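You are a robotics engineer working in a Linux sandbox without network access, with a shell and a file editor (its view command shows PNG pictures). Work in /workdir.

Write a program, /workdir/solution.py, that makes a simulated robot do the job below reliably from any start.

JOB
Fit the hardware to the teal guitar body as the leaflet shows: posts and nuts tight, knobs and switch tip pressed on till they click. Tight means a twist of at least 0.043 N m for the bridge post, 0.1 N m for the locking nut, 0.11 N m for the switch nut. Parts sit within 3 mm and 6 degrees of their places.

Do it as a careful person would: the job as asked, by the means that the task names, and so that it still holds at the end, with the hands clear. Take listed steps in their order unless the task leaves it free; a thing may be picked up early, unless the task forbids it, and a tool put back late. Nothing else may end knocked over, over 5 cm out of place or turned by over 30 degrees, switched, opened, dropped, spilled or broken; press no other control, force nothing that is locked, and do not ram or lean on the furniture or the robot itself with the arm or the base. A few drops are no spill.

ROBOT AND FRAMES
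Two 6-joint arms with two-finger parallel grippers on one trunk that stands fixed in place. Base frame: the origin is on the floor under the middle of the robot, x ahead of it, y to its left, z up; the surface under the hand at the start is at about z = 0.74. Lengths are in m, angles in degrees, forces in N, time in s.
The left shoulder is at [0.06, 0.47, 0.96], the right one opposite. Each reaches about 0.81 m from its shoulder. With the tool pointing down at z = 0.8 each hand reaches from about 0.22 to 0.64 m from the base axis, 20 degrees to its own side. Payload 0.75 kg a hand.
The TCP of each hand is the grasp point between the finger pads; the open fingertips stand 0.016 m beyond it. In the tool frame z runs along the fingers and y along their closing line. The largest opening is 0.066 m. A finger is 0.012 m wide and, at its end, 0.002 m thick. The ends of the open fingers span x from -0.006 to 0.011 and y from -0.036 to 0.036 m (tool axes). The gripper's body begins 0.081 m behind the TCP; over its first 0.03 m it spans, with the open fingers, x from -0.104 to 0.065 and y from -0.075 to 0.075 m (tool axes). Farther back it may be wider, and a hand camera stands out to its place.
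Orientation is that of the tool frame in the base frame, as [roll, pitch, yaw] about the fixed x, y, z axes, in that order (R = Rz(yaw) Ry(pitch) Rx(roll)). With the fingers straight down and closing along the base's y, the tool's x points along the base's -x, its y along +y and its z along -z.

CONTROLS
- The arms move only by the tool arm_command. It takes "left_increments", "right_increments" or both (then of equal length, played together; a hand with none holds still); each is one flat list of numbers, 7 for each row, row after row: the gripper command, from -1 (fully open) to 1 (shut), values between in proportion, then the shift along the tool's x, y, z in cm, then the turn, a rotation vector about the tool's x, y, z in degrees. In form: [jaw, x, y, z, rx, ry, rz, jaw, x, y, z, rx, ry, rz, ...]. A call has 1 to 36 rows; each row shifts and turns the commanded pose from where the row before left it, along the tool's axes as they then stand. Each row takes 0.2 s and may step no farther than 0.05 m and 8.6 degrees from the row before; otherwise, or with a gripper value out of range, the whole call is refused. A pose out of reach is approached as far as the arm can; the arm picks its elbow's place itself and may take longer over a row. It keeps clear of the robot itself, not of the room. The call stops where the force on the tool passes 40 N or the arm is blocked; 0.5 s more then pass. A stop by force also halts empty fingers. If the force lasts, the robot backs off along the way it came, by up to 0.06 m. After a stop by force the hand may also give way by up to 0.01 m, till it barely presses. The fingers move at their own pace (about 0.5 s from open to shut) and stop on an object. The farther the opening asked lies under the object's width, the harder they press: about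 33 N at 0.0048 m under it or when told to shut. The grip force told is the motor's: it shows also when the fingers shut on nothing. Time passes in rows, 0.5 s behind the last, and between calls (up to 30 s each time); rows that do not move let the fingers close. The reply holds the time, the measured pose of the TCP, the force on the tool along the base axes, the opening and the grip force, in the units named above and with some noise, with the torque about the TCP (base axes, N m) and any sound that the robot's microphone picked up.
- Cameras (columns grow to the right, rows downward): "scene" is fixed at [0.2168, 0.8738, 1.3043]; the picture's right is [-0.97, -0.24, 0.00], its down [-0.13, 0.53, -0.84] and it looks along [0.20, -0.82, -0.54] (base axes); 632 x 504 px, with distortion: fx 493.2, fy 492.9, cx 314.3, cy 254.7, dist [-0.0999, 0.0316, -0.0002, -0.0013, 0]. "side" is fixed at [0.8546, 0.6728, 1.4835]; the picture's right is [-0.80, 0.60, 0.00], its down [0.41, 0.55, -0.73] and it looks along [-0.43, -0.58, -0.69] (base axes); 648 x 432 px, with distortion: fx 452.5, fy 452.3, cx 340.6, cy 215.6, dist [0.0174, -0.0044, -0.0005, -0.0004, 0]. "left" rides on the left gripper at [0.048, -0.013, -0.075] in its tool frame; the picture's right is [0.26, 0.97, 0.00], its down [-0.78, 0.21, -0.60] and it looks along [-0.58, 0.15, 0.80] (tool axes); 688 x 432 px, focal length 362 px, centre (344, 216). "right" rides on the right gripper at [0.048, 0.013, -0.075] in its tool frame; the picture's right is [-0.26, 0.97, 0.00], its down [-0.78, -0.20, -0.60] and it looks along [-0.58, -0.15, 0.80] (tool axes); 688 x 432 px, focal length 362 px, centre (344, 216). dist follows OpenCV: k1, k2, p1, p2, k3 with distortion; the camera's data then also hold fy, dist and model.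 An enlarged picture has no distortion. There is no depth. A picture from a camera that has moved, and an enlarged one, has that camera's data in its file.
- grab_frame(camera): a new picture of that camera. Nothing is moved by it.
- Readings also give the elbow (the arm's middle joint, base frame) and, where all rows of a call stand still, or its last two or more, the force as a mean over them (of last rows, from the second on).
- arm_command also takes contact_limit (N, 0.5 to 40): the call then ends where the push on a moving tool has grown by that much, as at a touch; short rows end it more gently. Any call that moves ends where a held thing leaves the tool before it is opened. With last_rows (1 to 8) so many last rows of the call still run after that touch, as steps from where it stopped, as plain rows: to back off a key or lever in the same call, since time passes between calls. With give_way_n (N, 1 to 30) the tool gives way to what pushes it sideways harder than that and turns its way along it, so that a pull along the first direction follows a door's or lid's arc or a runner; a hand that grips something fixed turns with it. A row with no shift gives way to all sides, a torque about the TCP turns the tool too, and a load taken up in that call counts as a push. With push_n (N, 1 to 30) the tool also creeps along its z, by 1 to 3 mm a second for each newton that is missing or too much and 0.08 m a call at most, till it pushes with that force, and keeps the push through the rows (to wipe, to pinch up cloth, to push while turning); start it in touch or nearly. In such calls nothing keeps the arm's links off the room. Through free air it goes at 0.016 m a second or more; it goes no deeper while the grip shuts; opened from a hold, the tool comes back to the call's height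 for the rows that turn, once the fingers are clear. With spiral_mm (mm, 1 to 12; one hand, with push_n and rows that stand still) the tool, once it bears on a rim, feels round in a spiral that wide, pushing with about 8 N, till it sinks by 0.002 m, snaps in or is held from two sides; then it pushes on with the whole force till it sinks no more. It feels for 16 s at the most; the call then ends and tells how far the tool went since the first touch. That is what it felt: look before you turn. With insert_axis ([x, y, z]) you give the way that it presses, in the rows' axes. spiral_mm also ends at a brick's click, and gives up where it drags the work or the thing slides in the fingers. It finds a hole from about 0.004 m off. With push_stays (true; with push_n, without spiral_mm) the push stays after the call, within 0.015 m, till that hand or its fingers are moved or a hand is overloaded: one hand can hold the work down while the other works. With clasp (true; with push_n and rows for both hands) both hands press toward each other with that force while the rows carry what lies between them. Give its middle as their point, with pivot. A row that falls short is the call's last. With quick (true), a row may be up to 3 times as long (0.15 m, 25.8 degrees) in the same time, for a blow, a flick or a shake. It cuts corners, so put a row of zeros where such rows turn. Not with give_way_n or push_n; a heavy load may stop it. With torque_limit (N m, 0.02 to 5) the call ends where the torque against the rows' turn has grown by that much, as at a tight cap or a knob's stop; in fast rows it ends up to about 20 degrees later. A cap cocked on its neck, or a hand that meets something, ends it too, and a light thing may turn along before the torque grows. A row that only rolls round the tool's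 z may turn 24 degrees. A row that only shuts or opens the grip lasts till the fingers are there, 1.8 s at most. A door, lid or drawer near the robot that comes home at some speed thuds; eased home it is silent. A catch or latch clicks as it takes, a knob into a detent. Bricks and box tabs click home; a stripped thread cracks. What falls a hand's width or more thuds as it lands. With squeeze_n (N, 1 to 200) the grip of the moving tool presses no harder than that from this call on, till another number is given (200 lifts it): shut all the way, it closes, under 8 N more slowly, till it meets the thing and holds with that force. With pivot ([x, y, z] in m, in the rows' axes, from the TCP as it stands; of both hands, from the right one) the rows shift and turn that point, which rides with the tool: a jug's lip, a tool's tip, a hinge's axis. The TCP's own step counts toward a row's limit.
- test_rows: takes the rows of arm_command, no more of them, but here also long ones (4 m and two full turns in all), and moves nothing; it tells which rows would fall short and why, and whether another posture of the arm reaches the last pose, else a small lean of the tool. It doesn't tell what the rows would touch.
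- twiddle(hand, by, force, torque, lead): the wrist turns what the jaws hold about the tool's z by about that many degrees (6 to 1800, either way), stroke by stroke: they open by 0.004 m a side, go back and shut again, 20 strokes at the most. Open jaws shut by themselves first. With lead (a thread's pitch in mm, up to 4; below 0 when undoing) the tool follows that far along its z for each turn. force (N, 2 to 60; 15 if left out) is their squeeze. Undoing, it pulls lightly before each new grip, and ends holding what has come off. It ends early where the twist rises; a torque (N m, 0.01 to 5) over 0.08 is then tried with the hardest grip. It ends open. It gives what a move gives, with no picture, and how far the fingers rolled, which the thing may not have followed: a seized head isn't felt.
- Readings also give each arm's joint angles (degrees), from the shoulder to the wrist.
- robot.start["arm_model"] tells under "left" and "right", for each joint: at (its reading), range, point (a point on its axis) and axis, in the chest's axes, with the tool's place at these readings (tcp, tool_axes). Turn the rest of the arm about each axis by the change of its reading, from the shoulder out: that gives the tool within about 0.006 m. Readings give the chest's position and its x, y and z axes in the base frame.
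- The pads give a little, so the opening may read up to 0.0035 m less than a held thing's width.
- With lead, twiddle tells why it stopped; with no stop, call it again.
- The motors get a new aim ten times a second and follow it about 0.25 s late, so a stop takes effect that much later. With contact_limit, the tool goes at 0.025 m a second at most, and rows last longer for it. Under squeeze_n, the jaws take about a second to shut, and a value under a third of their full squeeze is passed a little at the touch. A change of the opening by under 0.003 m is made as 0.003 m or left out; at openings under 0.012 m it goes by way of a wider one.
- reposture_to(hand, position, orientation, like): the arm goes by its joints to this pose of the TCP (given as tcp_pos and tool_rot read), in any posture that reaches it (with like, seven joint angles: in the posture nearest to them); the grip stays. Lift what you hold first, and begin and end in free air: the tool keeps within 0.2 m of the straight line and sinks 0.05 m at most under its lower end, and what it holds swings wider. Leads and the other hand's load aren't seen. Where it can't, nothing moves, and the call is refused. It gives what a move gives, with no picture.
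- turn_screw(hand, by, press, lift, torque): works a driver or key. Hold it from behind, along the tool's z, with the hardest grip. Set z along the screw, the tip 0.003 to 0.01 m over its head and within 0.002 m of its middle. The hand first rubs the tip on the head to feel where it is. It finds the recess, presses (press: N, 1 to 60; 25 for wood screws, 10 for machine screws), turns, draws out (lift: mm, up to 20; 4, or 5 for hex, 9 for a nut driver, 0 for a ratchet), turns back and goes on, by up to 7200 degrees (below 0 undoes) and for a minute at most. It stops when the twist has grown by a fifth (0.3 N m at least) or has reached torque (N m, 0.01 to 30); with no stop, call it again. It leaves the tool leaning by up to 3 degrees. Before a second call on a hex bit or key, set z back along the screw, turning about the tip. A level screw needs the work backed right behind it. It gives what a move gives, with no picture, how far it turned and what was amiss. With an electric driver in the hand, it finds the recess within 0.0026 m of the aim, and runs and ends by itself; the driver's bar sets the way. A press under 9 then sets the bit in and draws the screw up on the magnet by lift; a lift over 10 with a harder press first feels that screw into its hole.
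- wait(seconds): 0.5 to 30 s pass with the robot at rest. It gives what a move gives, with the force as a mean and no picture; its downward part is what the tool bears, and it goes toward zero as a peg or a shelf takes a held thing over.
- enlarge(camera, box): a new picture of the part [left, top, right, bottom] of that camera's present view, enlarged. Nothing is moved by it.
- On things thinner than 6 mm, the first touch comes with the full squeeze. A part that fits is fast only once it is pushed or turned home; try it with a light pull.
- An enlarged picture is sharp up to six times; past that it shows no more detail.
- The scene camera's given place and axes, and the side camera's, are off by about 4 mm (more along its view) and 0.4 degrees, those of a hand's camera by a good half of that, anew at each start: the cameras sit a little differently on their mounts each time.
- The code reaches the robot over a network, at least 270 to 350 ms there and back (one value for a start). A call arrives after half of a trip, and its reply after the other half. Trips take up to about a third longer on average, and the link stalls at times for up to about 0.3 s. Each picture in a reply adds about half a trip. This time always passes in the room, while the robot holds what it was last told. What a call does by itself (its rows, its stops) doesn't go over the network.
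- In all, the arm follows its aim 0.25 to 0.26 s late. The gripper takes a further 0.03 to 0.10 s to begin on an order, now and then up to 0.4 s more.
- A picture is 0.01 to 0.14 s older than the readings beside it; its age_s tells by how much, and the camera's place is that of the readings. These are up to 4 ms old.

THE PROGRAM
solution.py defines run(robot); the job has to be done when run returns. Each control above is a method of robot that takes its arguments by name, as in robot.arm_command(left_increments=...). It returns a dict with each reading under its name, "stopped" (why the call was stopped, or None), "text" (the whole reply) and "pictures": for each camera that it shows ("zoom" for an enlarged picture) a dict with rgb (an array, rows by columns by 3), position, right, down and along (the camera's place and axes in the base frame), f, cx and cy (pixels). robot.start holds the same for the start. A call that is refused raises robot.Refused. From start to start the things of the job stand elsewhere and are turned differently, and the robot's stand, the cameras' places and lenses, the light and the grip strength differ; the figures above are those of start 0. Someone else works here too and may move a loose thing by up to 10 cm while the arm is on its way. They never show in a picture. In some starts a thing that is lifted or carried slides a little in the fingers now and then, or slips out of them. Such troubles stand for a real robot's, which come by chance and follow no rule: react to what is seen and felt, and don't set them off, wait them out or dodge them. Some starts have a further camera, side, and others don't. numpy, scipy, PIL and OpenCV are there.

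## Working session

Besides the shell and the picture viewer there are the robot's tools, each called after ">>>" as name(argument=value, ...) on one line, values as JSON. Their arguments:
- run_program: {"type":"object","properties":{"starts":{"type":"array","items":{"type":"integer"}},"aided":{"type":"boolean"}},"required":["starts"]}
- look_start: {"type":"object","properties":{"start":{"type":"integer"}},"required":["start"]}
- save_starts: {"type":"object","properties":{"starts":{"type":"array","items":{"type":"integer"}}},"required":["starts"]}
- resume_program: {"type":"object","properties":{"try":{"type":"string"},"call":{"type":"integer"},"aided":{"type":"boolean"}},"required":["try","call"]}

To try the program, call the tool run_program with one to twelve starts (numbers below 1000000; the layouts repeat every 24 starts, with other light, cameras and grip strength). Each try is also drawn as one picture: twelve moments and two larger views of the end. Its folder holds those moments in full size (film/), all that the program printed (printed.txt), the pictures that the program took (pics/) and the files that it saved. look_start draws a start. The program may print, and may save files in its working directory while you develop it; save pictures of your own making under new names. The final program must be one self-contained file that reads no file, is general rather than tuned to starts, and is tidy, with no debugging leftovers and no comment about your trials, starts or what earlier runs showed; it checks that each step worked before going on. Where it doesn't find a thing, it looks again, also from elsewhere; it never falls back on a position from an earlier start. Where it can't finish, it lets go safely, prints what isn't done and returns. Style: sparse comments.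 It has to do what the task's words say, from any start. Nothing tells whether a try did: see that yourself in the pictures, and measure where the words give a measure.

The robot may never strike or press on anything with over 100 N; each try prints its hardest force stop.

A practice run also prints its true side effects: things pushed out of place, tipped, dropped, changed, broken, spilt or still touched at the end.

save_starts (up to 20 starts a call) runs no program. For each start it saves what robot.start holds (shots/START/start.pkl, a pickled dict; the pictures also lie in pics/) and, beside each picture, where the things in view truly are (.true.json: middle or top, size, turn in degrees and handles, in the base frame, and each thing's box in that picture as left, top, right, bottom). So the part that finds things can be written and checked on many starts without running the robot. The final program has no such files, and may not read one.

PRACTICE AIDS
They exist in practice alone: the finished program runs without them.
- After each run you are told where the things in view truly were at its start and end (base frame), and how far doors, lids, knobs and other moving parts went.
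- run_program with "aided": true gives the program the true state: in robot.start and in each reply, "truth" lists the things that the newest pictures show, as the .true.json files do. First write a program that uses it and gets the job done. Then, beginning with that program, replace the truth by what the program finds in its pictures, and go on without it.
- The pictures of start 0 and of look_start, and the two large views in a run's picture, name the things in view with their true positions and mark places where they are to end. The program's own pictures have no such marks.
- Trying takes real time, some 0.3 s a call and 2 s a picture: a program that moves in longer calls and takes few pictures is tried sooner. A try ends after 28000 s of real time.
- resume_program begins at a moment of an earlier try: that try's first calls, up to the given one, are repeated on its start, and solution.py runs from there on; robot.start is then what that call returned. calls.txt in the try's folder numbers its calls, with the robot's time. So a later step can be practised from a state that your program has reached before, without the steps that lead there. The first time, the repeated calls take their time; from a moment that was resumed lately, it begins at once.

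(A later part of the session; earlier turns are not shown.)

```bash
cd /workdir; cat src/p9_skills.py
```

```text
# ---------------------------------------------------------------- taking up

def descent(tool):
    """Straight down, but along the fingers' faces."""
    return unit(tool.R[:, 1] * tool.R[2, 1] - UP)


def lowest_fingertip(tool, opening):
    return min((tool @ corners)[:, 2].min() for corners in both_fingers(blade(0), opening))


def clearance(part, tool):
    """How far the hand has to back off to have its fingertips above a part."""
    return max((part.pose @ part.kind.shape.corners)[:, 2].max() - lowest_fingertip(tool, part.width), 0) + 2 * MM


def roomy_opening(obstacles, width, tools):
    """The widest opening that the fingers have room for in all these poses, with a margin."""
    snug = min(finger_gap(obstacles, obstacles.close, tools, width).min() - 0.3 * MM, 0.5 * MM)
    for gap in (7 * MM, 5.5 * MM, 4 * MM):
        if finger_gap(obstacles, obstacles.near, tools, width + 2 * gap).min() > snug:
            return min(width + 2 * gap, WIDE)
    return width + 5.5 * MM


def home(arm, point, goal, way, gate, tolerance):
    """Brings a point of the tool along way to goal, having it on line by the time that it is gate short of it."""
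    for step in range(16):
        miss = goal - arm.tool() @ point
        left, aside = miss @ way, miss - way * (miss @ way)
        slack = max(1, step / 5)
        lined_up = norm(aside) < tolerance * slack or gate > 0 and left < gate - 2.5 * MM
        if left < 0.7 * MM * slack and lined_up:
            return
        ahead = min(left, left / 2 + 2 * MM, 7 * MM) if lined_up else min(left - gate, (left - gate) / 2 + 1.5 * MM, 7 * MM)
        arm.nudge(point, aside + way * ahead, way, give=1.5 * MM / slack ** 2)
        if arm.strain() @ way > 2.5 * MM and (goal - arm.tool() @ point) @ way < 2 * MM:
            return
        require(arm.strain() @ way < 6 * MM, 'something is in the way')
    raise Trouble('the hand did not get there')


def set_yaw(arm, pose, tolerance):
    line(arm, pose)
    for _ in range(3):
        if abs(rotvec(pose.R @ arm.tool().R.T)[2]) > rad(tolerance):
            line(arm, pose)


def spot(arm, part, reach=0.008):
    """Looks for a part where it should lie; gives its pose and the match."""
    shape, middle = part.kind.shape, part.middle()
    picture = arm.look(middle, shape.radius + 0.012)
    pose = slide(picture, shape, part.pose, reach, max(0.45 * MM, shape.radius / 70))[1]
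    pose, match, _ = fit([picture], shape, pose, level_freedom(4 * MM, 0.3 * MM, 6), (1, 0.7, 0.5, 0.3, 0.2), pivot=part.middle(pose))
    return pose, max(match, outline_match([picture], part.kind, pose))


def holding(arm, part):
    return min(part.width, part.kind.width) - 5 * MM < arm.opening < part.width + 3 * MM


def centred(part, grip, share=1.):
    """A part's pose in the tool's frame once the fingers have centred it, and by that share squared it up."""
    y, k = np.array([0, 1., 0]), abs(grip.R[1, :2]).argmax()
    if part.kind.round:
        pinch, facing = part.middle(grip), unit(y - grip.axis * grip.axis[1])
    else:
        pinch, facing = grip @ part.pinch, grip.R[:, k] * np.sign(grip.R[1, k])
    return grip.turned(turn(share * np.cross(facing, y)), pinch) + -y * pinch[1]


def check_load(arm):
    """Measures how the part sits between the fingers."""
    part, shape = arm.held, arm.held.kind.shape
    require(holding(arm, part), 'the %s is not in the hand' % part.kind.name)
    picture = arm.look(part.middle(arm.tool() @ part.grip), shape.radius + 0.008, at_load=True)
    (x, y, z), pivot, loose = picture.tool.R.T, picture.tool @ (PAD - UP * 3 * MM), 5 if part.askew else 1
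    ways = freedom(('shift', x, 2 * MM), ('shift', y, 0.3 * MM * loose), ('shift', z, 1.5 * MM),
                   ('turn', x, 0.8 * loose), ('turn', y, 4), ('turn', z, 0.4 * loose))
    slacks = (2, 1.4) * part.askew + (1, 0.7, 0.5, 0.3, 0.2)
    expected = [picture.tool @ centred(part, part.grip, share) for share in ((0, 0.35, 0.7, 1) if part.askew else (1,))]
    found = [fit([picture], shape, pose, ways, slacks, pivot=pivot)[:2] for pose in expected]
    for swing in (0, -12, 12, -25, 25, -45, 45) if max(match for _, match in found) < 0.55 else ():
        pose = expected[0].turned(turn(y * rad(swing)), pivot)
        moved, ray = slide(picture, shape, pose, 0.008)[1].p - pose.p, unit(pose.p - picture.pose.p)
        pose, match, _ = fit([picture], shape, pose + (moved - y * (moved @ y) - ray * (moved @ ray)), ways, slacks, pivot=pivot)
        found.append((pose, match - abs(swing) / 400 - 0.03))
    pose, match = max(found, key=lambda f: f[1])
    part.grip = picture.tool.inv @ (pose if match > 0.33 else expected[0])
    return match


def pick(world, part, arm, stance, hand, width):
    part.pose, part.width, part.pinch = stance, width, hand @ PAD
    part.askew = bool(part.kind is GUARDS or abs(hand.R[:2, 1]).max() < 0.999)
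    goal = stance @ hand
    way, gate = descent(goal), clearance(part, goal)
    travel(arm, arm.solve(goal + way * -(gate + 0.02)), world.obstacles(), roomy_opening(world.obstacles(part), width, goal[None]))
    pose, match = spot(arm, part)
    if match > 0.33 and norm(part.middle(pose) - part.middle()) < 5 * MM:
        part.pose, goal = pose, pose @ hand
    elif not part.just_seen:
        part.lose()
        raise Trouble('the %s is not where it was' % part.kind.name)
    part.just_seen = False
    try:
        set_yaw(arm, goal + way * -(gate + 6 * MM), 3)
        home(arm, PAD, goal @ PAD, way, gate, 1.2 * MM)
        arm.grip(0., squeeze_n=part.kind.squeeze)
        require(holding(arm, part), 'the fingers missed the %s' % part.kind.name)
        arm.held, part.grip = part, centred(part, arm.tool().inv @ part.pose, not part.askew)
    finally:
        part.lose()
    line(arm, arm.tool() + UP * 0.03, 0)
    check_load(arm)


# ---------------------------------------------------------------- setting down

def let_go(arm, obstacles):
    part, tool = arm.held, arm.tool()
    arm.grip(roomy_opening(obstacles, part.width, tool[None]))
    arm.held, part.pose = None, tool @ part.grip


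def back_off(arm, part):
    tool = arm.tool()
    line(arm, tool + descent(tool) * -(clearance(part, tool) + 0.018), 0, 4 * MM)


def aim_by(world, arm, place, goal):
    """Goes to where the place's marks show past the load; gives by how much they stand off where they were thought to be."""
    obstacles = world.obstacles()
    X = np.vstack([(pose @ shape.edges(UP, 2 * MM)[0])[::2] for shape, pose in place.marks] or [place.pose.p])
    steps = np.arange(-60, 61, 10) * MM
    shifts = np.array(list(itertools.product(steps, steps, place.clear + np.array([12, 22, 35, 55]) * MM)))
    shifts = shifts[arm.room(arm.solve(goal + shifts)) > 2]
    require(len(shifts), 'the place is out of reach')
    poses = Pose(goal.p + shifts, np.tile(goal.R, (len(shifts), 1, 1)))
    shown = in_view(arm, poses, X, 2 * MM).mean(1) * bool(place.marks)
    cramped = np.clip(0.008 - obstacles.hand_gap(poses, arm.opening, arm.load()), 0, 1)
    travel(arm, arm.solve(poses[(norm(shifts, axis=1) + 20 * cramped - 0.15 * np.minimum(shown, 0.9)).argmin()]), obstacles)
    offsets = []
    for shape, pose in place.marks:
        points = pose @ shape.edges(UP, MM)[0]
        picture = arm.look(points.mean(0), norm(points - points.mean(0), axis=1).max() + 0.008)
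        found, match, shown = fit([picture], shape, slide(picture, shape, pose, 5 * MM)[1], level_freedom(3 * MM, 0.2 * MM))
        if match > 0.45 and shown > 0.4:
            offsets.append((found.p - pose.p) * (1, 1, 0))
    return np.mean(offsets, 0) if offsets else np.zeros(3)


def sink(arm, point, goal, push, guided=0.):
    """Lowers a point of the tool toward goal till the arm bears down by push; returns how far above goal it stays.

    From the height guided above goal on, it follows its guide."""
    for step in range(20):
        miss, load = goal - arm.tool() @ point, -arm.strain()[2]
        if miss[2] > -0.4 * MM or load > push * (1 if arm.force[2] > 5 else 2):
            break
        down = min(-miss[2] + 0.3 * MM, 2.5 * MM if step < 2 or load > MM else 5 * MM)
        arm.nudge(point, miss * (1, 1, 0) * (load < MM and -miss[2] > guided) - UP * down, -UP, 0)
    return (arm.tool() @ point - goal)[2]


def stir(arm, point, goal):
    """Circles the hand about the wrist while its load bears on a rim; returns whether the load then dropped."""
    rest, start, wrist = arm.aim, arm.tool() @ point, arm.skeleton(arm.aim)[1]
    aim, centre, here = arm.forward(rest), np.zeros(3), start
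    lever = aim @ point - wrist
    for half in range(8):
        angles = 180 * half + np.arange(30, 181, 30.)
        shifts = centre + heading(angles) * (2 + angles[:, None] / 200) * MM
        poses = aim.turned(turn(np.cross(lever, shifts) / (lever @ lever) + np.outer(np.sin(rad(0.7 * angles)), UP * rad(1))), wrist)
        require(not arm.play(arm.inverse(poses + (aim @ point + shifts - poses @ point)))['stopped'], 'the hand was stopped')
        before, here = here, arm.tool() @ point
        centre += (goal - (before + here) / 2) * (0.7, 0.7, 0)
        if here[2] < start[2] - 1.3 * MM or norm((here - goal)[:2]) > 3 * MM:
            break
    arm.play([arm.inverse(aim + (here - start) * (1, 1, 0))] * 2)
    return (arm.tool() @ point)[2] < start[2] - MM


def put(world, arm, place, rng):
    """Sets the held part on its place, or on its guide as far as it slides; the fingers stay shut."""
    part, kind = arm.held, arm.held.kind
    cost = rate_place(arm, world.obstacles(), kind, place, Holds(part.hold()))[:, 0]
    require(np.isfinite(cost.min()), 'the %s cannot be set down as it is held' % kind.name)
    stance, grip = stances(kind, place.pose)[cost.argmin()], part.grip
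    for attempt in range(4):
        offset = aim_by(world, arm, place, stance @ part.grip.inv)
        check_load(arm)
        require(norm(part.middle(part.grip) - part.middle(grip)) < 3 * MM and angle_between(part.grip.axis, grip.axis) < 7,
                'the %s has shifted in the fingers' % kind.name)
        goal = (stance + offset + heading(rng.uniform(0, 360)) * attempt * 0.3 * MM) @ part.grip.inv
        point = goal.inv @ (place.pose.p + (goal @ part.grip).p - stance.p)
        bottom = goal @ point
        set_yaw(arm, goal + UP * (place.clear + 9 * MM), 3 if kind.round or not place.entry else 0.6)
        if place.clear > place.entry:
            home(arm, point, bottom + UP * (place.clear + 2 * MM), -UP, 0, 1.5 * MM)
        home(arm, point, bottom + UP * (place.entry + 1.5 * MM), -UP, 0, 0.55 * MM if place.entry else 2 * MM)
        if not place.entry:
            sink(arm, point, bottom - UP * MM, MM)
            return offset
        low, leeway = place.start - 1.5 * MM * bool(place.finish), 2.5 * MM + 1.5 * MM * (place.finish == 'press')
        left = sink(arm, point, bottom + UP * low, 3 * MM, place.entry - low - 2 * MM)
        for _ in range(2):
            if left > leeway and place.finish != 'screw' and stir(arm, point, bottom):
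                left = sink(arm, point, bottom + UP * low, 3 * MM, 1)
            else:
                break
        if left < leeway and norm((arm.tool() @ point - bottom)[:2]) < 3.5 * MM:
            return offset
        lift_off(arm, place)
    raise Trouble('the %s does not go onto its place' % kind.name)


def lift_off(arm, place):
    """Draws the held part straight up off its guide."""
    arm.relax()
    lowest = (arm.tool() @ arm.load()[0])[:, 2].min()
    line(arm, arm.tool() + UP * max(place.pose.p[2] + place.clear + 0.012 - lowest, 5 * MM), 0, 4 * MM)


def lay_down(world, arm):
    """Lays the held part down just as it is held, on the nearest free spot."""
    part, obstacles, tool = arm.held, world.obstacles(), arm.tool()
    pose = tool @ part.grip
    lowest = min((tool @ arm.load()[0])[:, 2].min(), lowest_fingertip(tool, part.width + 8 * MM))
    shifts = free_spots(world, obstacles, part.kind.shape, pose, 0.016) - (*pose.p[:2], lowest - MM)
    tools = Pose(tool.p + shifts, np.tile(tool.R, (len(shifts), 1, 1)))
    badness = norm(shifts, axis=1) + (arm.room(arm.solve(tools)) < 8) + (obstacles.gap(obstacles.wide, tools, HAND) < 5 * MM)
    goal = tools[badness.argmin()]
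    travel(arm, arm.solve(goal + UP * 0.02), obstacles)
    sink(arm, PAD, goal @ PAD, MM)
    let_go(arm, obstacles)
    back_off(arm, part)
    part.lose()


# ---------------------------------------------------------------- pressing and screwing

def press(arm, seat, clicks):
    """Pushes the held part down till more than so many clicks have been heard; returns whether they have."""
    while arm.bot.clicks == clicks and -arm.strain()[2] < 0.022 and arm.force[2] < 32:
        sunk = (arm.tool() @ arm.held.grip).p[2] < seat.pose.p[2] - 3 * MM
        if sunk or arm.play([arm.inverse(arm.forward(arm.aim) + UP * -2.5 * MM)] * 2)['stopped']:
            break
    arm.relax()
    return arm.bot.clicks > clicks


def revolve(arm, tool, axis, angles, rise=0.):
    """Swings the hand through the pose tool turned clockwise by each angle round the upright through the point axis."""
    poses = tool.turned(about(2, -rad(angles)), axis) + np.outer(rise - PITCH * angles / 360, UP)
    require(not arm.move(arm.solve(poses))['stopped'], 'the hand was stopped')


def start_thread(world, arm, axis):
    """Turns the held part under a push; if the thread then holds it against a pull, returns the angle."""
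    obstacles, qs = world.obstacles(), arm.solve(arm.tool().turned(about(2, -rad(np.arange(5, 300, 5))), axis))
    gaps = finger_gap(obstacles, obstacles.close, arm.tool(qs), arm.held.width)
    arc = 5 * np.cumprod((arm.room(qs) > 1) & (gaps > -MM)).sum()
    revolve(arm, arm.tool(), axis, np.arange(0, arc + 1, 7.5), -2.5 * MM)
    before = arm.tool().p[2]
    arm.move([arm.solve(arm.tool() + UP * 3.5 * MM)] * 2)
    caught = arm.tool().p[2] - before < 1.8 * MM
    arm.relax()
    return arc if caught else None


def best_stroke(world, part, pose):
    """The arm, the hand's pose relative to the part's place and the angle for the longest sound stroke."""
    obstacles, kind, holds, found = world.obstacles(part), part.kind, part.kind.holds, []
    for arm in world.bot.arms:
        cost, q = rate(arm, obstacles, kind, pose, holds)
        cost, arc = cost[:360 // SPIN], arcs(cost, q)[:360 // SPIN]
        lean = angle_between(holds.hands.axis, -UP)
        badness = np.where(arc > 0, 250 / np.maximum(arc, 1) + holds.costs + 0.3 * cost + (lean / 40) ** 2, np.inf)
        spin, g = np.unravel_index(badness.argmin(), badness.shape)
        found.append((badness[spin, g], arm, (squared(kind, pose) @ kind.spins[spin] @ holds.hands[g]) + -pose.p, arc[spin, g]))
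    badness, *stroke = min(found, key=lambda f: f[0])
    require(np.isfinite(badness), 'the %s cannot be turned' % kind.name)
    return stroke


def screw(world, part, seat):
    """Turns a part down its thread, stroke by stroke, till the twist has again and again stood well over what is asked."""
    axis, due = np.r_[part.pose.p[:2], seat.pose.p[2]], 360 * seat.start / PITCH
    arm, hand, arc = best_stroke(world, part, Pose(axis))
    opening = roomy_opening(world.obstacles(part), part.width, (hand + axis).turned(about(2, -rad(np.arange(0, arc, 7.5))), axis) + UP * 4 * MM)
    way, gate = descent(hand), clearance(part, hand + part.pose.p)
    travel(arm, arm.solve(hand + (part.pose.p - way * (gate + 0.015))), world.obstacles(), opening)
    idle, peaks, misses = [0.06], 0, 0
    while True:
        part.pose = Pose(axis + UP * max(seat.start - PITCH * part.turned / 360, 0))
        home(arm, PAD, hand @ PAD + part.pose.p, way, gate, 1.3 * MM)
        arm.grip(0., squeeze_n=part.kind.squeeze)
        tool, done, gate = arm.tool(), 0, 0
        core = tool.inv @ part.middle()
        while done < arc and peaks < 3 and holding(arm, part) and norm((arm.tool() @ core - axis)[:2]) < 4.5 * MM:
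            piece = min(arc - done, 100, max(20, due - 220 - part.turned))
            revolve(arm, tool, axis, done + np.linspace(0, piece, 2 + int(piece / 8))[1:])
            done, part.turned = done + piece, part.turned + piece
            if part.turned < due - 200:
                idle.append(arm.torque[2])
            else:
                peaks += holding(arm, part) and arm.torque[2] > max(np.median(idle), 0.05) + max(0.8 * seat.twist, 0.07)
        arm.grip(opening)
        misses = 0 if done else misses + 1
        if peaks >= 3 or misses > 2 or part.turned > due + 3 * 360:
            break
        revolve(arm, hand + part.pose.p, axis, np.r_[done, np.arange(done, 0, -7.5), 0], 4 * MM)
    back_off(arm, part)
    part.pose = Pose(axis)
    if misses > 2 or not shows_at(arm, part):
        part.lose()
    require(peaks >= 3, 'the %s does not get tight' % part.kind.name)
    part.fitted = True


def shows_at(arm, part):
    """Whether a part shows in the pose that it should have; takes the pose that it shows in."""
    pose, match = spot(arm, part, 0.005)
    if match > 0.36:
        part.pose = pose
    return match > 0.36
```

```bash
cd /workdir; cat src/pA_job.py
```

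```text
# ---------------------------------------------------------------- the job

def seats(world):
    """Each kind with its place on the body, in the order of the leaflet."""
    def at(place, z=0., yaw=0.):
        return world.body @ Pose((np.array(place) + (0, 0, z)) * MM, about(2, rad(yaw)))

    for place in BUSHINGS:
        yield POSTS, Place(at(place, -5), 8, [(BUSHING, at(place))], 'screw', 4.5, 0.043)
    for place in STUDS:
        yield SPACERS, Place(at(place), 25, [(STUD, at(place))])
    yield TAILPIECES, Place(at(np.mean(STUDS, 0), 8), 17, [(Above(STUD, 9), at(place)) for place in STUDS])
    for place in STUDS:
        yield NUTS, Place(at(place, 19), 6, [(Above(STUD, 20), at(place))], 'screw', 5, 0.1)
    yield BRIDGES, Place(at(np.mean(BUSHINGS, 0), 7), 10, [(Above(POST, 10), at(place, -5)) for place in BUSHINGS])
    for place in CAVITIES:
        yield PICKUPS, Place(at(place, -11), 11, [(CAVITY, at(place))])
    for pose in [part.pose for part in world.parts if part.kind is PICKUPS]:
        yield RINGS, Place(pose + UP * 11 * MM, 15, [(PICKUP, pose)])
    yield GUARDS, Place(at(np.mean(GUARD_PINS, 0), 8, -90), 7.2, [(GUARD_PIN, at(place)) for place in GUARD_PINS])
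    for place in SWITCHES:
        yield WASHERS, Place(at(place), 7, [(SWITCH, at(place))], clear=21)
        yield SWITCH_NUTS, Place(at(place, 1.8), 5.2, [(Above(SWITCH, 3), at(place))], 'screw', 4.7, 0.11, clear=19.2)
    for place in POTS:
        yield KNOBS, Place(at(place, 3), 10, [(POT, at(place))], 'press', 3)
    for place in SWITCHES:
        yield TIPS, Place(at(place, 13), 8, [(Above(SWITCH, 9), at(place))], 'press', 3)


def sits(part, pose):
    """Whether a part lies in this pose."""
    poses = stances(part.kind, pose)
    turns = deg(norm(rotvec(poses.R @ part.pose.R.T), axis=1))
    tilts = angle_between(poses.axis, part.pose.axis) if part.kind.round else turns
    return ((tilts < 4) & (norm(poses.p - part.pose.p, axis=1) < 2 * MM)).any()


def set_down(world, arm, place, rng):
    """Puts the held part on a place, presses it home or starts it on its thread, lets go and looks at it."""
    part, clicks = arm.held, world.bot.clicks
    pose = place.pose + put(world, arm, place, rng)
    if place.finish == 'screw':
        part.turned = start_thread(world, arm, pose.p)
    if place.finish == 'press':
        part.fitted = press(arm, place, clicks)
    if place.finish and not part.fitted and part.turned is None:
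        lift_off(arm, place)
        raise Trouble('the %s did not catch' % part.kind.name)
    let_go(arm, world.obstacles())
    poses = stances(part.kind, pose + UP * place.start * (place.finish == 'screw'))
    part.pose = poses[norm(rotvec(poses.R @ part.pose.R.T), axis=1).argmin()]
    back_off(arm, part)
    if place.finish == 'screw':
        part.pose = pose + UP * place.start
    elif not shows_at(arm, part) and not part.fitted:
        part.lose()


def advance(world, kind, seat, rng, daring):
    """Takes one step toward having a part of this kind on its seat; returns whether one is there."""
    parts = [part for part in world.parts if part.kind is kind and not part.fitted]
    for arm in world.bot.arms:
        if arm.held:
            part, place = arm.held, plan_place(world, arm, seat, rng)
            if place is None:
                lay_down(world, arm)
            else:
                set_down(world, arm, place, rng)
            return part.fitted
    for part in sorted(parts, key=lambda part: (part.turned is None, part.moved == 0, part.pose is None)):
        if part.pose is None:
            search(world, part)
        if part.turned is not None:
            screw(world, part, seat)
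        elif not seat.finish and sits(part, seat.pose):
            part.fitted = True
        else:
            take = plan_take(world, part, seat, rng, daring)
            if take is None:
                continue
            part.moved += 1
            pick(world, part, *take)
        return part.fitted
    for part in parts:
        part.lose()
    raise Trouble('there is no way to take the %s' % kind.name)


def fit_part(world, kind, seat, rng):
    """Brings a part of this kind to its seat, by as many moves as it takes."""
    failures = 0
    for _ in range(45):
        try:
            if advance(world, kind, seat, rng, 0.1 * failures):
                return
        except Trouble as trouble:
            failures += 1
            print('%s; trying again' % trouble)
            recover(world)
            if failures > 11:
                break
    raise Trouble('the %s is not fitted' % kind.name)


def recover(world):
    """Takes stock of the hands and lifts them clear."""
    for arm in world.bot.arms:
        if abs(arm.q - PARK).max() > 0.1:
            arm.relax()
            if arm.held and not holding(arm, arm.held):
                arm.held.last, arm.held = arm.tool() @ arm.held.grip, None
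            if not arm.held:
                arm.grip(min(arm.opening + 8 * MM, WIDE))
            arm.move(arm.solve(arm.tool() + np.outer(np.arange(1, 9), UP * 4 * MM)).clip(arm.LOW, arm.HIGH))


def withdraw(world):
    """Lays down what is still held and takes both hands clear."""
    for arm in world.bot.arms * 2:
        try:
            if arm.held:
                lay_down(world, arm)
            if abs(arm.q - PARK).max() > 0.1:
                travel(arm, PARK, world.obstacles())
        except Trouble:
            recover(world)


def run(robot):
    bot, rng, world = Bot(robot), np.random.default_rng(0), None
    for _ in range(2):
        try:
            world = world or survey(bot)
        except Trouble as trouble:
            print(trouble)
    if world is None:
        print('Not done: nothing is fitted.')
        return
    try:
        for kind, seat in seats(world):
            fit_part(world, kind, seat, rng)
        print('All parts are fitted.')
    except Trouble as trouble:
        print('Not done: %s. Left over: %s.' % (trouble, ', '.join(part.kind.name for part in world.parts if not part.fitted)))
    withdraw(world)
```

```bash
cd /workdir; cat src/p2_vision.py src/p3_models.py
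```

```text
# ---------------------------------------------------------------- edge models

class Turned:
    """A solid of revolution, from its outline of (radius, height) in mm, walked with the inside on the left."""

    def __init__(self, outline, faint=()):
        self.outline = np.array(outline, float) * MM
        self.faint, self.cache = faint, {}
        self.radius, self.height = self.outline.max(0)
        self.solid = np.zeros((600, 250), np.uint8)
        cv2.fillPoly(self.solid, [np.round(self.outline * 1e4 + [10, 100]).astype(np.int32)], 1)
        self.solid[:, :11] = self.solid[:, 11:12]
        self.solid = cv2.erode(self.solid, np.ones((3, 3), np.uint8))
        r, z = resample(self.outline, 0.7 * MM)[0].T
        self.cloud = np.vstack([circle(0, 0, z, r, 8 + int(9000 * r)) for r, z in zip(r, z)])
        self.corners = np.vstack([circle(0, 0, z, r, 12) for r, z in cv2.convexHull(np.float32(self.outline))[:, 0] if r > 0])

    def edges(self, eye, step):
        """Points and tangents of the creases and silhouettes that show from eye."""
        eye = eye - UP * self.height / 2
        key = tilt, far, step = 4 * round(deg(np.arctan2(np.hypot(*eye[:2]), eye[2])) / 4), round(np.log2(norm(eye))), step
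        if key not in self.cache:
            self.cache[key] = self.trace(about(1, rad(tilt)) @ UP * 2. ** far + UP * self.height / 2, step)
        return self.cache[key] @ about(2, -np.arctan2(eye[1], eye[0]))

    def trace(self, eye, step):
        points, tangents = [], []
        for i, ((r, z), (r1, z1)) in enumerate(zip(self.outline, np.roll(self.outline, -1, 0))):
            if r > 0 and i not in self.faint:
                a = np.linspace(0, 2 * np.pi, max(8, int(2 * np.pi * r / step)), endpoint=False)
                points.append(np.c_[r * np.cos(a), r * np.sin(a), np.full(len(a), z)])
                tangents.append(np.c_[-np.sin(a), np.cos(a), 0 * a])
            if z1 - z > 0.9 * MM and r > 0:
                c = (r + (r1 - r) / (z1 - z) * (eye[2] - z)) / max(norm(eye[:2]), 1e-6)
                n = max(1, int(np.hypot(r1 - r, z1 - z) / step))
                for side in (-1, 1) if abs(c) < 1 else ():
                    out = heading(bearing(eye) + side * deg(np.arccos(c)))
                    foot, along = out * r + UP * z, out * (r1 - r) + UP * (z1 - z)
                    points.append(foot + along * (np.arange(n)[:, None] + 0.5) / n)
                    tangents.append(np.tile(unit(along), (n, 1)))
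        edges = np.array([np.vstack(points), np.vstack(tangents)])
        return edges[:, ~self.hides(edges[0], eye)]

    def hides(self, points, eye):
        march = np.r_[0.2, 0.4, 0.7, np.arange(1, 36, 0.7)] * MM
        X = points[:, None] + unit(eye - points)[:, None] * march[:, None]
        r = np.clip(np.hypot(X[..., 0], X[..., 1]) * 1e4 + 10.5, 0, 249).astype(int)
        return self.solid[np.clip(X[..., 2] * 1e4 + 100.5, 0, 599).astype(int), r].any(1)


class Drawn:
    """Closed curves that show from above, in mm; walls are counter-clockwise curves that show where they face the eye."""

    def __init__(self, *curves, walls=()):
        self.curves, self.walls, self.cache = curves, walls, {}

    def edges(self, eye, step):
        if step not in self.cache:
            found = [(*resample(np.array(c) * MM, step), i >= len(self.curves)) for i, c in enumerate([*self.curves, *self.walls])]
            self.cache[step] = [np.concatenate(a) for a in zip(*[(p, t, np.full(len(p), wall)) for p, t, wall in found])]
        points, tangents, wall = self.cache[step]
        seen = ~wall | (np.sum(np.cross(tangents, UP) * unit(eye - points), 1) > 0.1)
        return points[seen], tangents[seen]


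class Flat(Drawn):
    """A flat part: its outline at the top, further tiers of its body, and other curves that show on it."""

    def __init__(self, outline, *marks, tiers=(), walls=()):
        super().__init__(outline, *tiers, *marks, walls=walls)
        tops = [np.array(c) * MM for c in (outline, *tiers)]
        self.radius, self.height = norm(tops[0][:, :2], axis=1).max(), tops[-1][0, 2]
        self.cloud = np.vstack([filled(c) for c in tops])
        rim = resample(tops[0], 6 * MM)[0]
        self.corners = np.vstack([rim, rim * (1, 1, 0), *tops[1:]])


class Group:
    """Shapes at their places, in mm."""

    def __init__(self, *members):
        self.members = [(shape, np.array(at, float) * MM) for shape, at in members]

    def edges(self, eye, step):
        found = []
        for shape, at in self.members:
            points, tangents = shape.edges(eye - at, step)
            edges = np.c_[points + at, tangents]
            for other, there in self.members:
                if isinstance(other, Turned) and there is not at and norm((there - at)[:2]) < 10 * MM:
                    edges = edges[~other.hides(edges[:, :3] - there, eye - there)]
            found.append(edges)
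        return np.split(np.vstack(found), 2, 1)


class Above:
    """What shows of a shape above a height in mm."""

    def __init__(self, shape, z):
        self.shape, self.z = shape, z * MM

    def edges(self, eye, step):
        edges = np.array(self.shape.edges(eye, step))
        return edges[:, edges[0, :, 2] > self.z]


def resample(curve, step):
    """Evenly spaced points and tangents of a closed curve."""
    closed = np.vstack([curve, curve[:1]])
    run = np.r_[0, np.cumsum(norm(np.diff(closed, axis=0), axis=1))]
    n = max(6, int(run[-1] / step))
    s = (np.arange(n) + 0.5) * run[-1] / n
    i = np.searchsorted(run, s) - 1
    along = unit(closed[i + 1] - closed[i])
    return closed[i] + along * (s - run[i])[:, None], along


def filled(curve, step=0.7 * MM):
    """Points that cover the inside of a level curve."""
    low = curve.min(0)
    cells = np.round((curve - low)[:, 1::-1] / step).astype(np.int32)
    inside = np.argwhere(cv2.fillPoly(np.zeros(cells.max(0)[::-1] + 1, np.uint8), [cells], 1))
    return low + np.c_[inside, 0 * inside[:, 0]] * step


def level(points, z):
    return np.c_[np.array(points, float)[:, :2], np.full(len(points), z)]


def circle(x, y, z, r, n=32):
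    a = np.linspace(0, 2 * np.pi, n, endpoint=False)
    return np.c_[x + r * np.cos(a), y + r * np.sin(a), 0 * a + z]


def oblong(x, y, z, length, width, corner):
    a = rad(np.arange(4)[:, None] * 90 + np.linspace(0, 90, 9)).ravel()
    sx, sy = np.repeat([1, -1, -1, 1], 9), np.repeat([1, 1, -1, -1], 9)
    points = np.c_[x + sx * (length / 2 - corner) + corner * np.cos(a), y + sy * (width / 2 - corner) + corner * np.sin(a), 0 * a + z]
    return points[norm(points - np.roll(points, 1, 0), axis=1) > 1e-6]


# ---------------------------------------------------------------- fitting

def edge_strength(tensor, nx, ny):
    across = tensor[..., 0] * nx * nx + 2 * tensor[..., 1] * nx * ny + tensor[..., 2] * ny * ny
    along = tensor[..., 0] + tensor[..., 2] - across
    return np.maximum(np.sqrt(np.maximum(across, 0)) - 1.5 * np.sqrt(np.maximum(along, 0)), 0)


def saturate(strength):
    return strength ** 2 / (strength ** 2 + 5.)


def outline_in(picture, shape, pose, step):
    """The model's edge points in the room and in the picture, with their normals there."""
    points, tangents = shape.edges(pose.inv @ picture.pose.p, step)
    X = pose @ points
    uv = picture.project(X)
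    t = unit(picture.project(X + tangents @ pose.R.T * 1e-4) - uv)
    return X, uv, np.c_[t[:, 1], -t[:, 0]]


def probe(picture, shape, pose, slack, step, within=1.):
    """Seeks the nearest picture edge across each model edge; gives its distance and how well it matches."""
    small = picture.shrunk(slack / 1.6 / picture.grain(pose.p))
    X, uv, n = outline_in(small, shape, pose, step)
    seen = small.sees(X) & (norm(X - picture.pose.p, axis=1) < within)
    X, uv, n = X[seen], uv[seen], n[seen]
    if len(X) < 6:
        return None
    grain = (X - small.pose.p) @ small.pose.axis / small.f
    spread = max(slack / np.median(grain), 0.7)
    offsets = np.linspace(-3, 3, 19) * spread
    taps = (uv[:, None] + n[:, None] * offsets[:, None]).astype(np.float32)
    s = edge_strength(cv2.remap(small.tensor, taps, None, cv2.INTER_LINEAR), n[:, :1], n[:, 1:])
    a, b, c = s[:, :-2], s[:, 1:-1], s[:, 2:]
    d = offsets[1:-1] + spread / 3 * np.clip(0.5 * (a - c) / np.minimum(a - 2 * b + c, -1e-6), -0.5, 0.5)
    match = saturate(b) * ((b >= a) & (b >= c)) * np.exp(-0.5 * (d / spread) ** 2)
    i = np.arange(len(X)), match.argmax(1)
    across = n @ small.pose.R[:, :2].T
    rays = X - small.pose.p
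    slope = across - small.pose.axis * (np.sum(across * rays, 1) / (rays @ small.pose.axis))[:, None]
    return X, slope, d[i] * grain, match[i], seen.mean()


def freedom(*ways):
    """Rows of (shift, turn) that a fit may use, each scaled to one standard deviation."""
    return np.array([np.r_[way * size, 0, 0, 0] if kind == 'shift' else np.r_[0, 0, 0, way * rad(size)]
                     for kind, way, size in ((k, np.array(w, float), s) for k, w, s in ways)])


def level_freedom(shift=0.01, height=0., yaw=0.):
    return freedom(('shift', (1, 0, 0), shift), ('shift', (0, 1, 0), shift), ('shift', UP, height), ('turn', UP, yaw))


def fit(pictures, shape, pose, ways, slacks=(0.8, 0.5, 0.3, 0.2, 0.15), step=0.6 * MM, pivot=None):
    """Refines a pose against the pictures; gives it with the share of its edges that match and that show."""
    start, x = pose, np.zeros(len(ways))
    pivot = start.p if pivot is None else pivot
    for slack in [*slacks, slacks[-1]]:
        found = [f for f in (probe(p, shape, pose, slack * MM, step) for p in pictures) if f]
        if not found:
            return start, 0., 0.
        X, slope, d, match = (np.concatenate([f[k] for f in found]) for k in range(4))
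        A = np.c_[slope, np.cross(X - pivot - (x @ ways)[:3], slope)] @ ways.T
        dx = np.zeros(len(ways))
        for _ in range(3):
            w = match / (1 + ((d - A @ dx) / (0.6 * slack * MM)) ** 2) / (2 * slack * MM) ** 2
            dx = np.linalg.solve(A.T * w @ A + np.eye(len(ways)), A.T @ (w * d) - x)
        x += dx
        move = x @ ways
        pose = start.turned(turn(move[3:]), pivot) + move[:3]
    return pose, float(match.mean()), float(np.mean([f[4] for f in found]))


def responses(small):
    """For twelve directions, how much more of an edge each pixel shows than its surroundings."""
    if 'responses' not in small.levels:
        maps = np.float32([saturate(edge_strength(small.tensor, np.cos(a), np.sin(a))) for a in np.arange(12) * np.pi / 12])
        maps = np.where(small.free() > 0, maps - cv2.blur(maps.mean(0), (7, 7)), np.float32(0.12))
        small.levels['responses'] = np.pad(maps, ((0, 0), (100, 100), (100, 100)), constant_values=0.05)
    return small.levels['responses']


def scores(small, uv, normals, r):
    """The summed response under these edge pixels, for each shift of up to r pixels."""
    windows = np.lib.stride_tricks.sliding_window_view(responses(small), (2 * r + 1,) * 2, (1, 2))
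    u, v = np.clip(np.round(uv).astype(int) + 100 - r, 0, np.array(windows.shape[2:0:-1]) - 1).T
    return windows[np.round(np.arctan2(normals[:, 1], normals[:, 0]) * 12 / np.pi).astype(int) % 12, v, u].sum(0)


def slide(picture, shape, pose, reach, grain=0.45 * MM, step=1. * MM):
    """Slides the model's picture about by up to reach; gives the best score and the pose on the same level."""
    small = picture.shrunk(grain / picture.grain(pose.p))
    X, uv, n = outline_in(small, shape, pose, step)
    r = int(min(reach / small.grain(pose.p), 48)) + 1
    _, best, _, at = cv2.minMaxLoc(scores(small, uv, n, r))
    middle = X.mean(0)
    moved = small.on_level(small.project(middle) + at - r, middle[2])
    return best / len(X), pose + (moved - middle)


# ---------------------------------------------------------------- shapes

PAD = np.array([3.3, 0, 16.4]) * MM


def blade(depth):
    """Corners of a finger's section at a depth from its end, in mm, for the finger on the tool's +y side."""
    return [(x, y, 16.4 - depth) for x in (-1.8 - 0.355 * depth, 8.3 + 0.19 * depth) for y in (0.09 * depth, 1.5 + 0.47 * depth)]


def both_fingers(points, opening):
    return [np.array(points) * MM * (1, side, 1) + (0, side * opening / 2, 0) for side in (-1, 1)]


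def finger_hulls(opening):
    knuckle = [(x, y, z) for x, z in ((16, -28), (25, -40), (29, -46), (29, -56), (-24, -50), (0, -62)) for y in (4.5, 28)]
    return both_fingers(blade(-0.4) + blade(66), opening - 0.5 * MM) + both_fingers(knuckle, opening)


def box(x, y, z, step):
    axes = [np.linspace(a, b, 2 + int((b - a) / step)) for a, b in (x, y, z)]
    points = np.array(list(itertools.product(*axes)))
    return points[((points == points.min(0)) | (points == points.max(0))).any(1)]


FINGERTIP = np.vstack([resample(np.array(blade(d))[[0, 1, 3, 2]], 2.8)[0] for d in (0, 2, 5, 8, 12, 16, 21, 26)] + [blade(0)])
FINGER = np.vstack([blade(d) for d in range(0, 67, 11)] + [box((-24, 29), (5, 28), (-56, -46), 14), [(25, 16, -40)]])
HAND = MM * np.vstack([box((-25, 25), (-76, 76), (-105, -79), 16), box((-104, -25), (-25, 25), (-140, -97), 16),
                       box((-22, 22), (-34, 34), (-24, 1), 15) @ about(1, rad(-37)).T + (48, 0, -75),
                       box((-30, 30), (-35, 35), (-230, -130), 30)])

POST = Turned([(0, 0), (1.8, 0), (2.7, 1.3), (2.7, 8), (7.9, 8), (7.9, 12), (2, 12), (2, 20.4), (1, 22), (0, 22)], (2, 7))
SPACER = Turned([(4.2, 0), (7, 0), (7, 7.6), (6.6, 8), (4.2, 8), (3.5, 7.3), (3.5, 0.7)])
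NUT = Turned([(4.2, 0), (7.9, 0), (7.9, 8.8), (7, 10.8), (0, 12), (0, 8), (3.3, 8), (3.3, 0.8)])
KNOB = Turned([(4.2, 0), (12.4, 0), (12.4, 10.4), (11.5, 13.1), (7.6, 14), (0, 14), (0, 9), (3.3, 9), (3.3, 0.8)])
TIP = Turned([(2.9, 0), (4.5, 0), (4.5, 8.7), (4.85, 13), (3.5, 15.8), (0, 16.6), (0, 8), (2.1, 8), (2.1, 0.8)], (3,))
WASHER = Turned([(6.5, 0), (17, 0), (17, 1.5), (16.7, 1.8), (6.8, 1.8), (6.4, 1.4)])
SWITCH_NUT = Turned([(7.1, 0), (9.5, 0), (9.5, 5.7), (9.2, 6), (7.1, 6), (6.35, 5.3), (6.35, 0.7)])
TAILPIECE = Flat(oblong(0, 0, 11, 100.6, 18, 9), circle(-41, 0, 11, 3.7), circle(41, 0, 11, 3.7), oblong(0, 0, 11, 59.4, 16.2, 3),
                 tiers=[oblong(0, 0, 15, 54.4, 11.1, 1.5)])
BRIDGE = Flat(oblong(0, 0, 9, 86.6, 13.7, 6.85), circle(-37, 0, 9, 2.6), circle(37, 0, 9, 2.6), oblong(0, 0, 9, 62.6, 8.8, 0.01),
              *[oblong(10.4 * i - 26, 2.1 - 2.1 * (i % 3), 12, 8.6, 2.8, 0.3) for i in range(6)])
PICKUP = Flat(oblong(0, 0, 25.2, 70, 38, 3), *[circle(10.2 * i - 25.5, y, 26, 2.3) for i in range(6) for y in (-9, 9)],
              tiers=[oblong(0, 0, 26, 68.4, 36.4, 2.5)])
RING = Flat(oblong(0, 0, 8, 89, 46, 3), oblong(0, 0, 8, 72, 40.2, 3.5), oblong(0, 0, 7.3, 70.7, 38.9, 3.2),
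            walls=[oblong(0, 0, 0, 89, 46, 3), oblong(0, 0, 0, 70.7, 38.9, 3.2)[::-1]])
GUARD_OUTLINE = 1.008 * np.array([
    (63.6, -4.9), (63.1, 2.3), (61.9, 9.7), (60.6, 14.5), (58.9, 17.9), (56.1, 19), (52.5, 19.7), (44, 20.6), (24.4, 21.5),
    (4.3, 21.9), (-17.6, 21.9), (-31.3, 21.6), (-44, 20.9), (-53.3, 19.8), (-56.9, 18.9), (-58.9, 17.8), (-60.2, 13.4),
    (-59.7, 7.9), (-58.3, 3.7), (-56.1, -0.3), (-53.7, -3.4), (-49.1, -7.8), (-44.4, -11.1), (-36.7, -14.3), (-30.3, -16),
    (-18.6, -18.1), (-2, -20.2), (22.5, -22.6), (38.9, -24.2), (46.1, -24.3), (53.4, -23), (57.2, -21.2), (61, -17.4),
    (62.7, -13.7), (63.5, -9.4)])
GUARD = Flat(level(GUARD_OUTLINE, 3), circle(-46, 4.3, 3, 2.5), circle(46, -4.3, 3, 2.5), walls=[level(GUARD_OUTLINE, 0)])
STAND = [Flat(oblong(0, 0, -10, 92, 48, 0.5)), *[Flat(oblong(x, 0, 0, 8, 36, 0.5)) for x in (-35, 35)]]

BUSHING = Turned([(3.25, 0), (5.75, 0), (5.75, 2.5), (5.3, 3), (4.3, 3), (3.25, 1.8)], (0,))
STUD = Turned([(0, 0), (2.9, 0), (2.9, 23.8), (2, 25), (0, 25)])
SHAFT = Turned([(0, 2.5), (3, 2.5), (3, 11.3), (2, 13), (0, 13)], (2,))
HEXAGON = Flat(circle(0, 0, 2.5, 6.25, 6))
POT = Group((SHAFT, (0, 0, 0)), (HEXAGON, (0, 0, 0)))
GUARD_PIN = Turned([(0, 0), (5, 0), (5, 8), (2, 8), (2, 13.5), (1.05, 15.2), (0, 15.2)], (4,))
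SWITCH = Turned([(0, 0), (6, 0), (6, 4.4), (5, 5.5), (5, 7), (1.8, 7), (1.8, 19.8), (1, 21), (0, 21)], (5, 6))
CAVITY = Drawn(oblong(0, 0, 0, 71, 39.2, 3.1))
SOCKET = Turned([(3.5, 0), (6, 0), (6, 9.8), (5.8, 10), (4.2, 10), (3.5, 9.3)])

# The body's own frame lies on its top between the bushings, with y toward its tail.
BODY_OUTLINE = level([
    (-113, 153), (-128, 140), (-144, 116), (-150, 97), (-153, 80), (-153, 50), (-146, 21), (-134, -7), (-114, -36), (-105, -57),
    (-103, -78), (-106, -104), (-118, -146), (-121, -166), (-121, -183), (-116, -195), (-108, -204), (-101, -206), (-91, -206),
    (-71, -194), (-54, -195), (-42, -204), (-35, -220), (-30, -243), (26, -243), (57, -253), (77, -253), (94, -248), (103, -241),
    (112, -230), (117, -217), (118, -202), (113, -176), (93, -126), (91, -115), (92, -98), (97, -77), (102, -67), (133, -21),
    (147, 11), (151, 29), (152, 60), (149, 77), (140, 98), (131, 112), (116, 125), (97, 136), (72, 144), (-8, 159), (-45, 165),
    (-72, 165), (-97, 160)], 0) + (1.2, -0.6, 0)
BODY_DEPTH = 49 * MM
BUSHINGS = [(37, 0, 0), (-37, 0, 0)]
STUDS = [(41, 44, 0), (-41, 44, 0)]
POTS = [(-74, 126, 0), (-110, 88, 0), (-118, 37, 0), (-98, -11, 0)]
GUARD_PINS = [(-70, -62, 0), (-78, -154, 0)]
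CAVITIES = [(0, -46, 0), (0, -144, 0)]
SWITCHES = [(76, -209, 0)]
HOLLOWS = [*[oblong(x, y, -11, 71, 39, 3) for x, y, z in CAVITIES], oblong(0, -211, -16, 58, 72, 3)]
FIXTURES = [(shape, at) for shape, places in ((BUSHING, BUSHINGS), (STUD, STUDS), (POT, POTS), (GUARD_PIN, GUARD_PINS),
                                              (CAVITY, CAVITIES), (SWITCH, SWITCHES)) for at in places]
BODY = Group((Drawn(BODY_OUTLINE), (0, 0, 0)), *[(CAVITY, at) for at in CAVITIES], *[(BUSHING, at) for at in BUSHINGS],
             *[(HEXAGON, at) for at in POTS])

# The mat's own frame lies on its top under the washer's stand.
MAT_OUTLINE = oblong(0, 56, 0, 290, 170, 0.1)
MAT_DEPTH = 10 * MM
SOCKETS = [(-58, 0, 0), (-116, 0, 0)]
MAT = Drawn(MAT_OUTLINE, circle(0, 0, 9.8, 17), circle(58, 0, 14, 9.3), *[circle(x, y, 10, 6) for x, y, z in SOCKETS])
MAT_SOLIDS = [*[(SOCKET, at) for at in SOCKETS], (Flat(circle(0, 0, 8, 11), tiers=[circle(0, 0, 10, 5)]), (0, 0, 0)),
              (Flat(circle(0, 0, 8, 9), tiers=[circle(0, 0, 12, 5)]), (58, 0, 0)), (Flat(circle(0, 0, 8, 2)), (116, 0, 0)),
              *[(Flat(circle(0, 0, 7, 3)), (x, y, 0)) for x in (0, 58) for y in (56, 112)]]
MAT_MARKS = [*[(SOCKET, at) for at in SOCKETS], (WASHER, (0, 0, 8)), (SWITCH_NUT, (58, 0, 8))]
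CRADLE_PEG = Flat(circle(0, 0, -16, 7))
BODY_SOLIDS = [*[(shape, at) for shape, at in FIXTURES if isinstance(shape, Turned)], *[(s, at) for s in (SHAFT, HEXAGON) for at in POTS],
               *[(CRADLE_PEG, at) for at in ((0, 162, 0), (-110, 162, 0), (91, 146, 0), (-131, -22, 0), (70, -256, 0))]]
```

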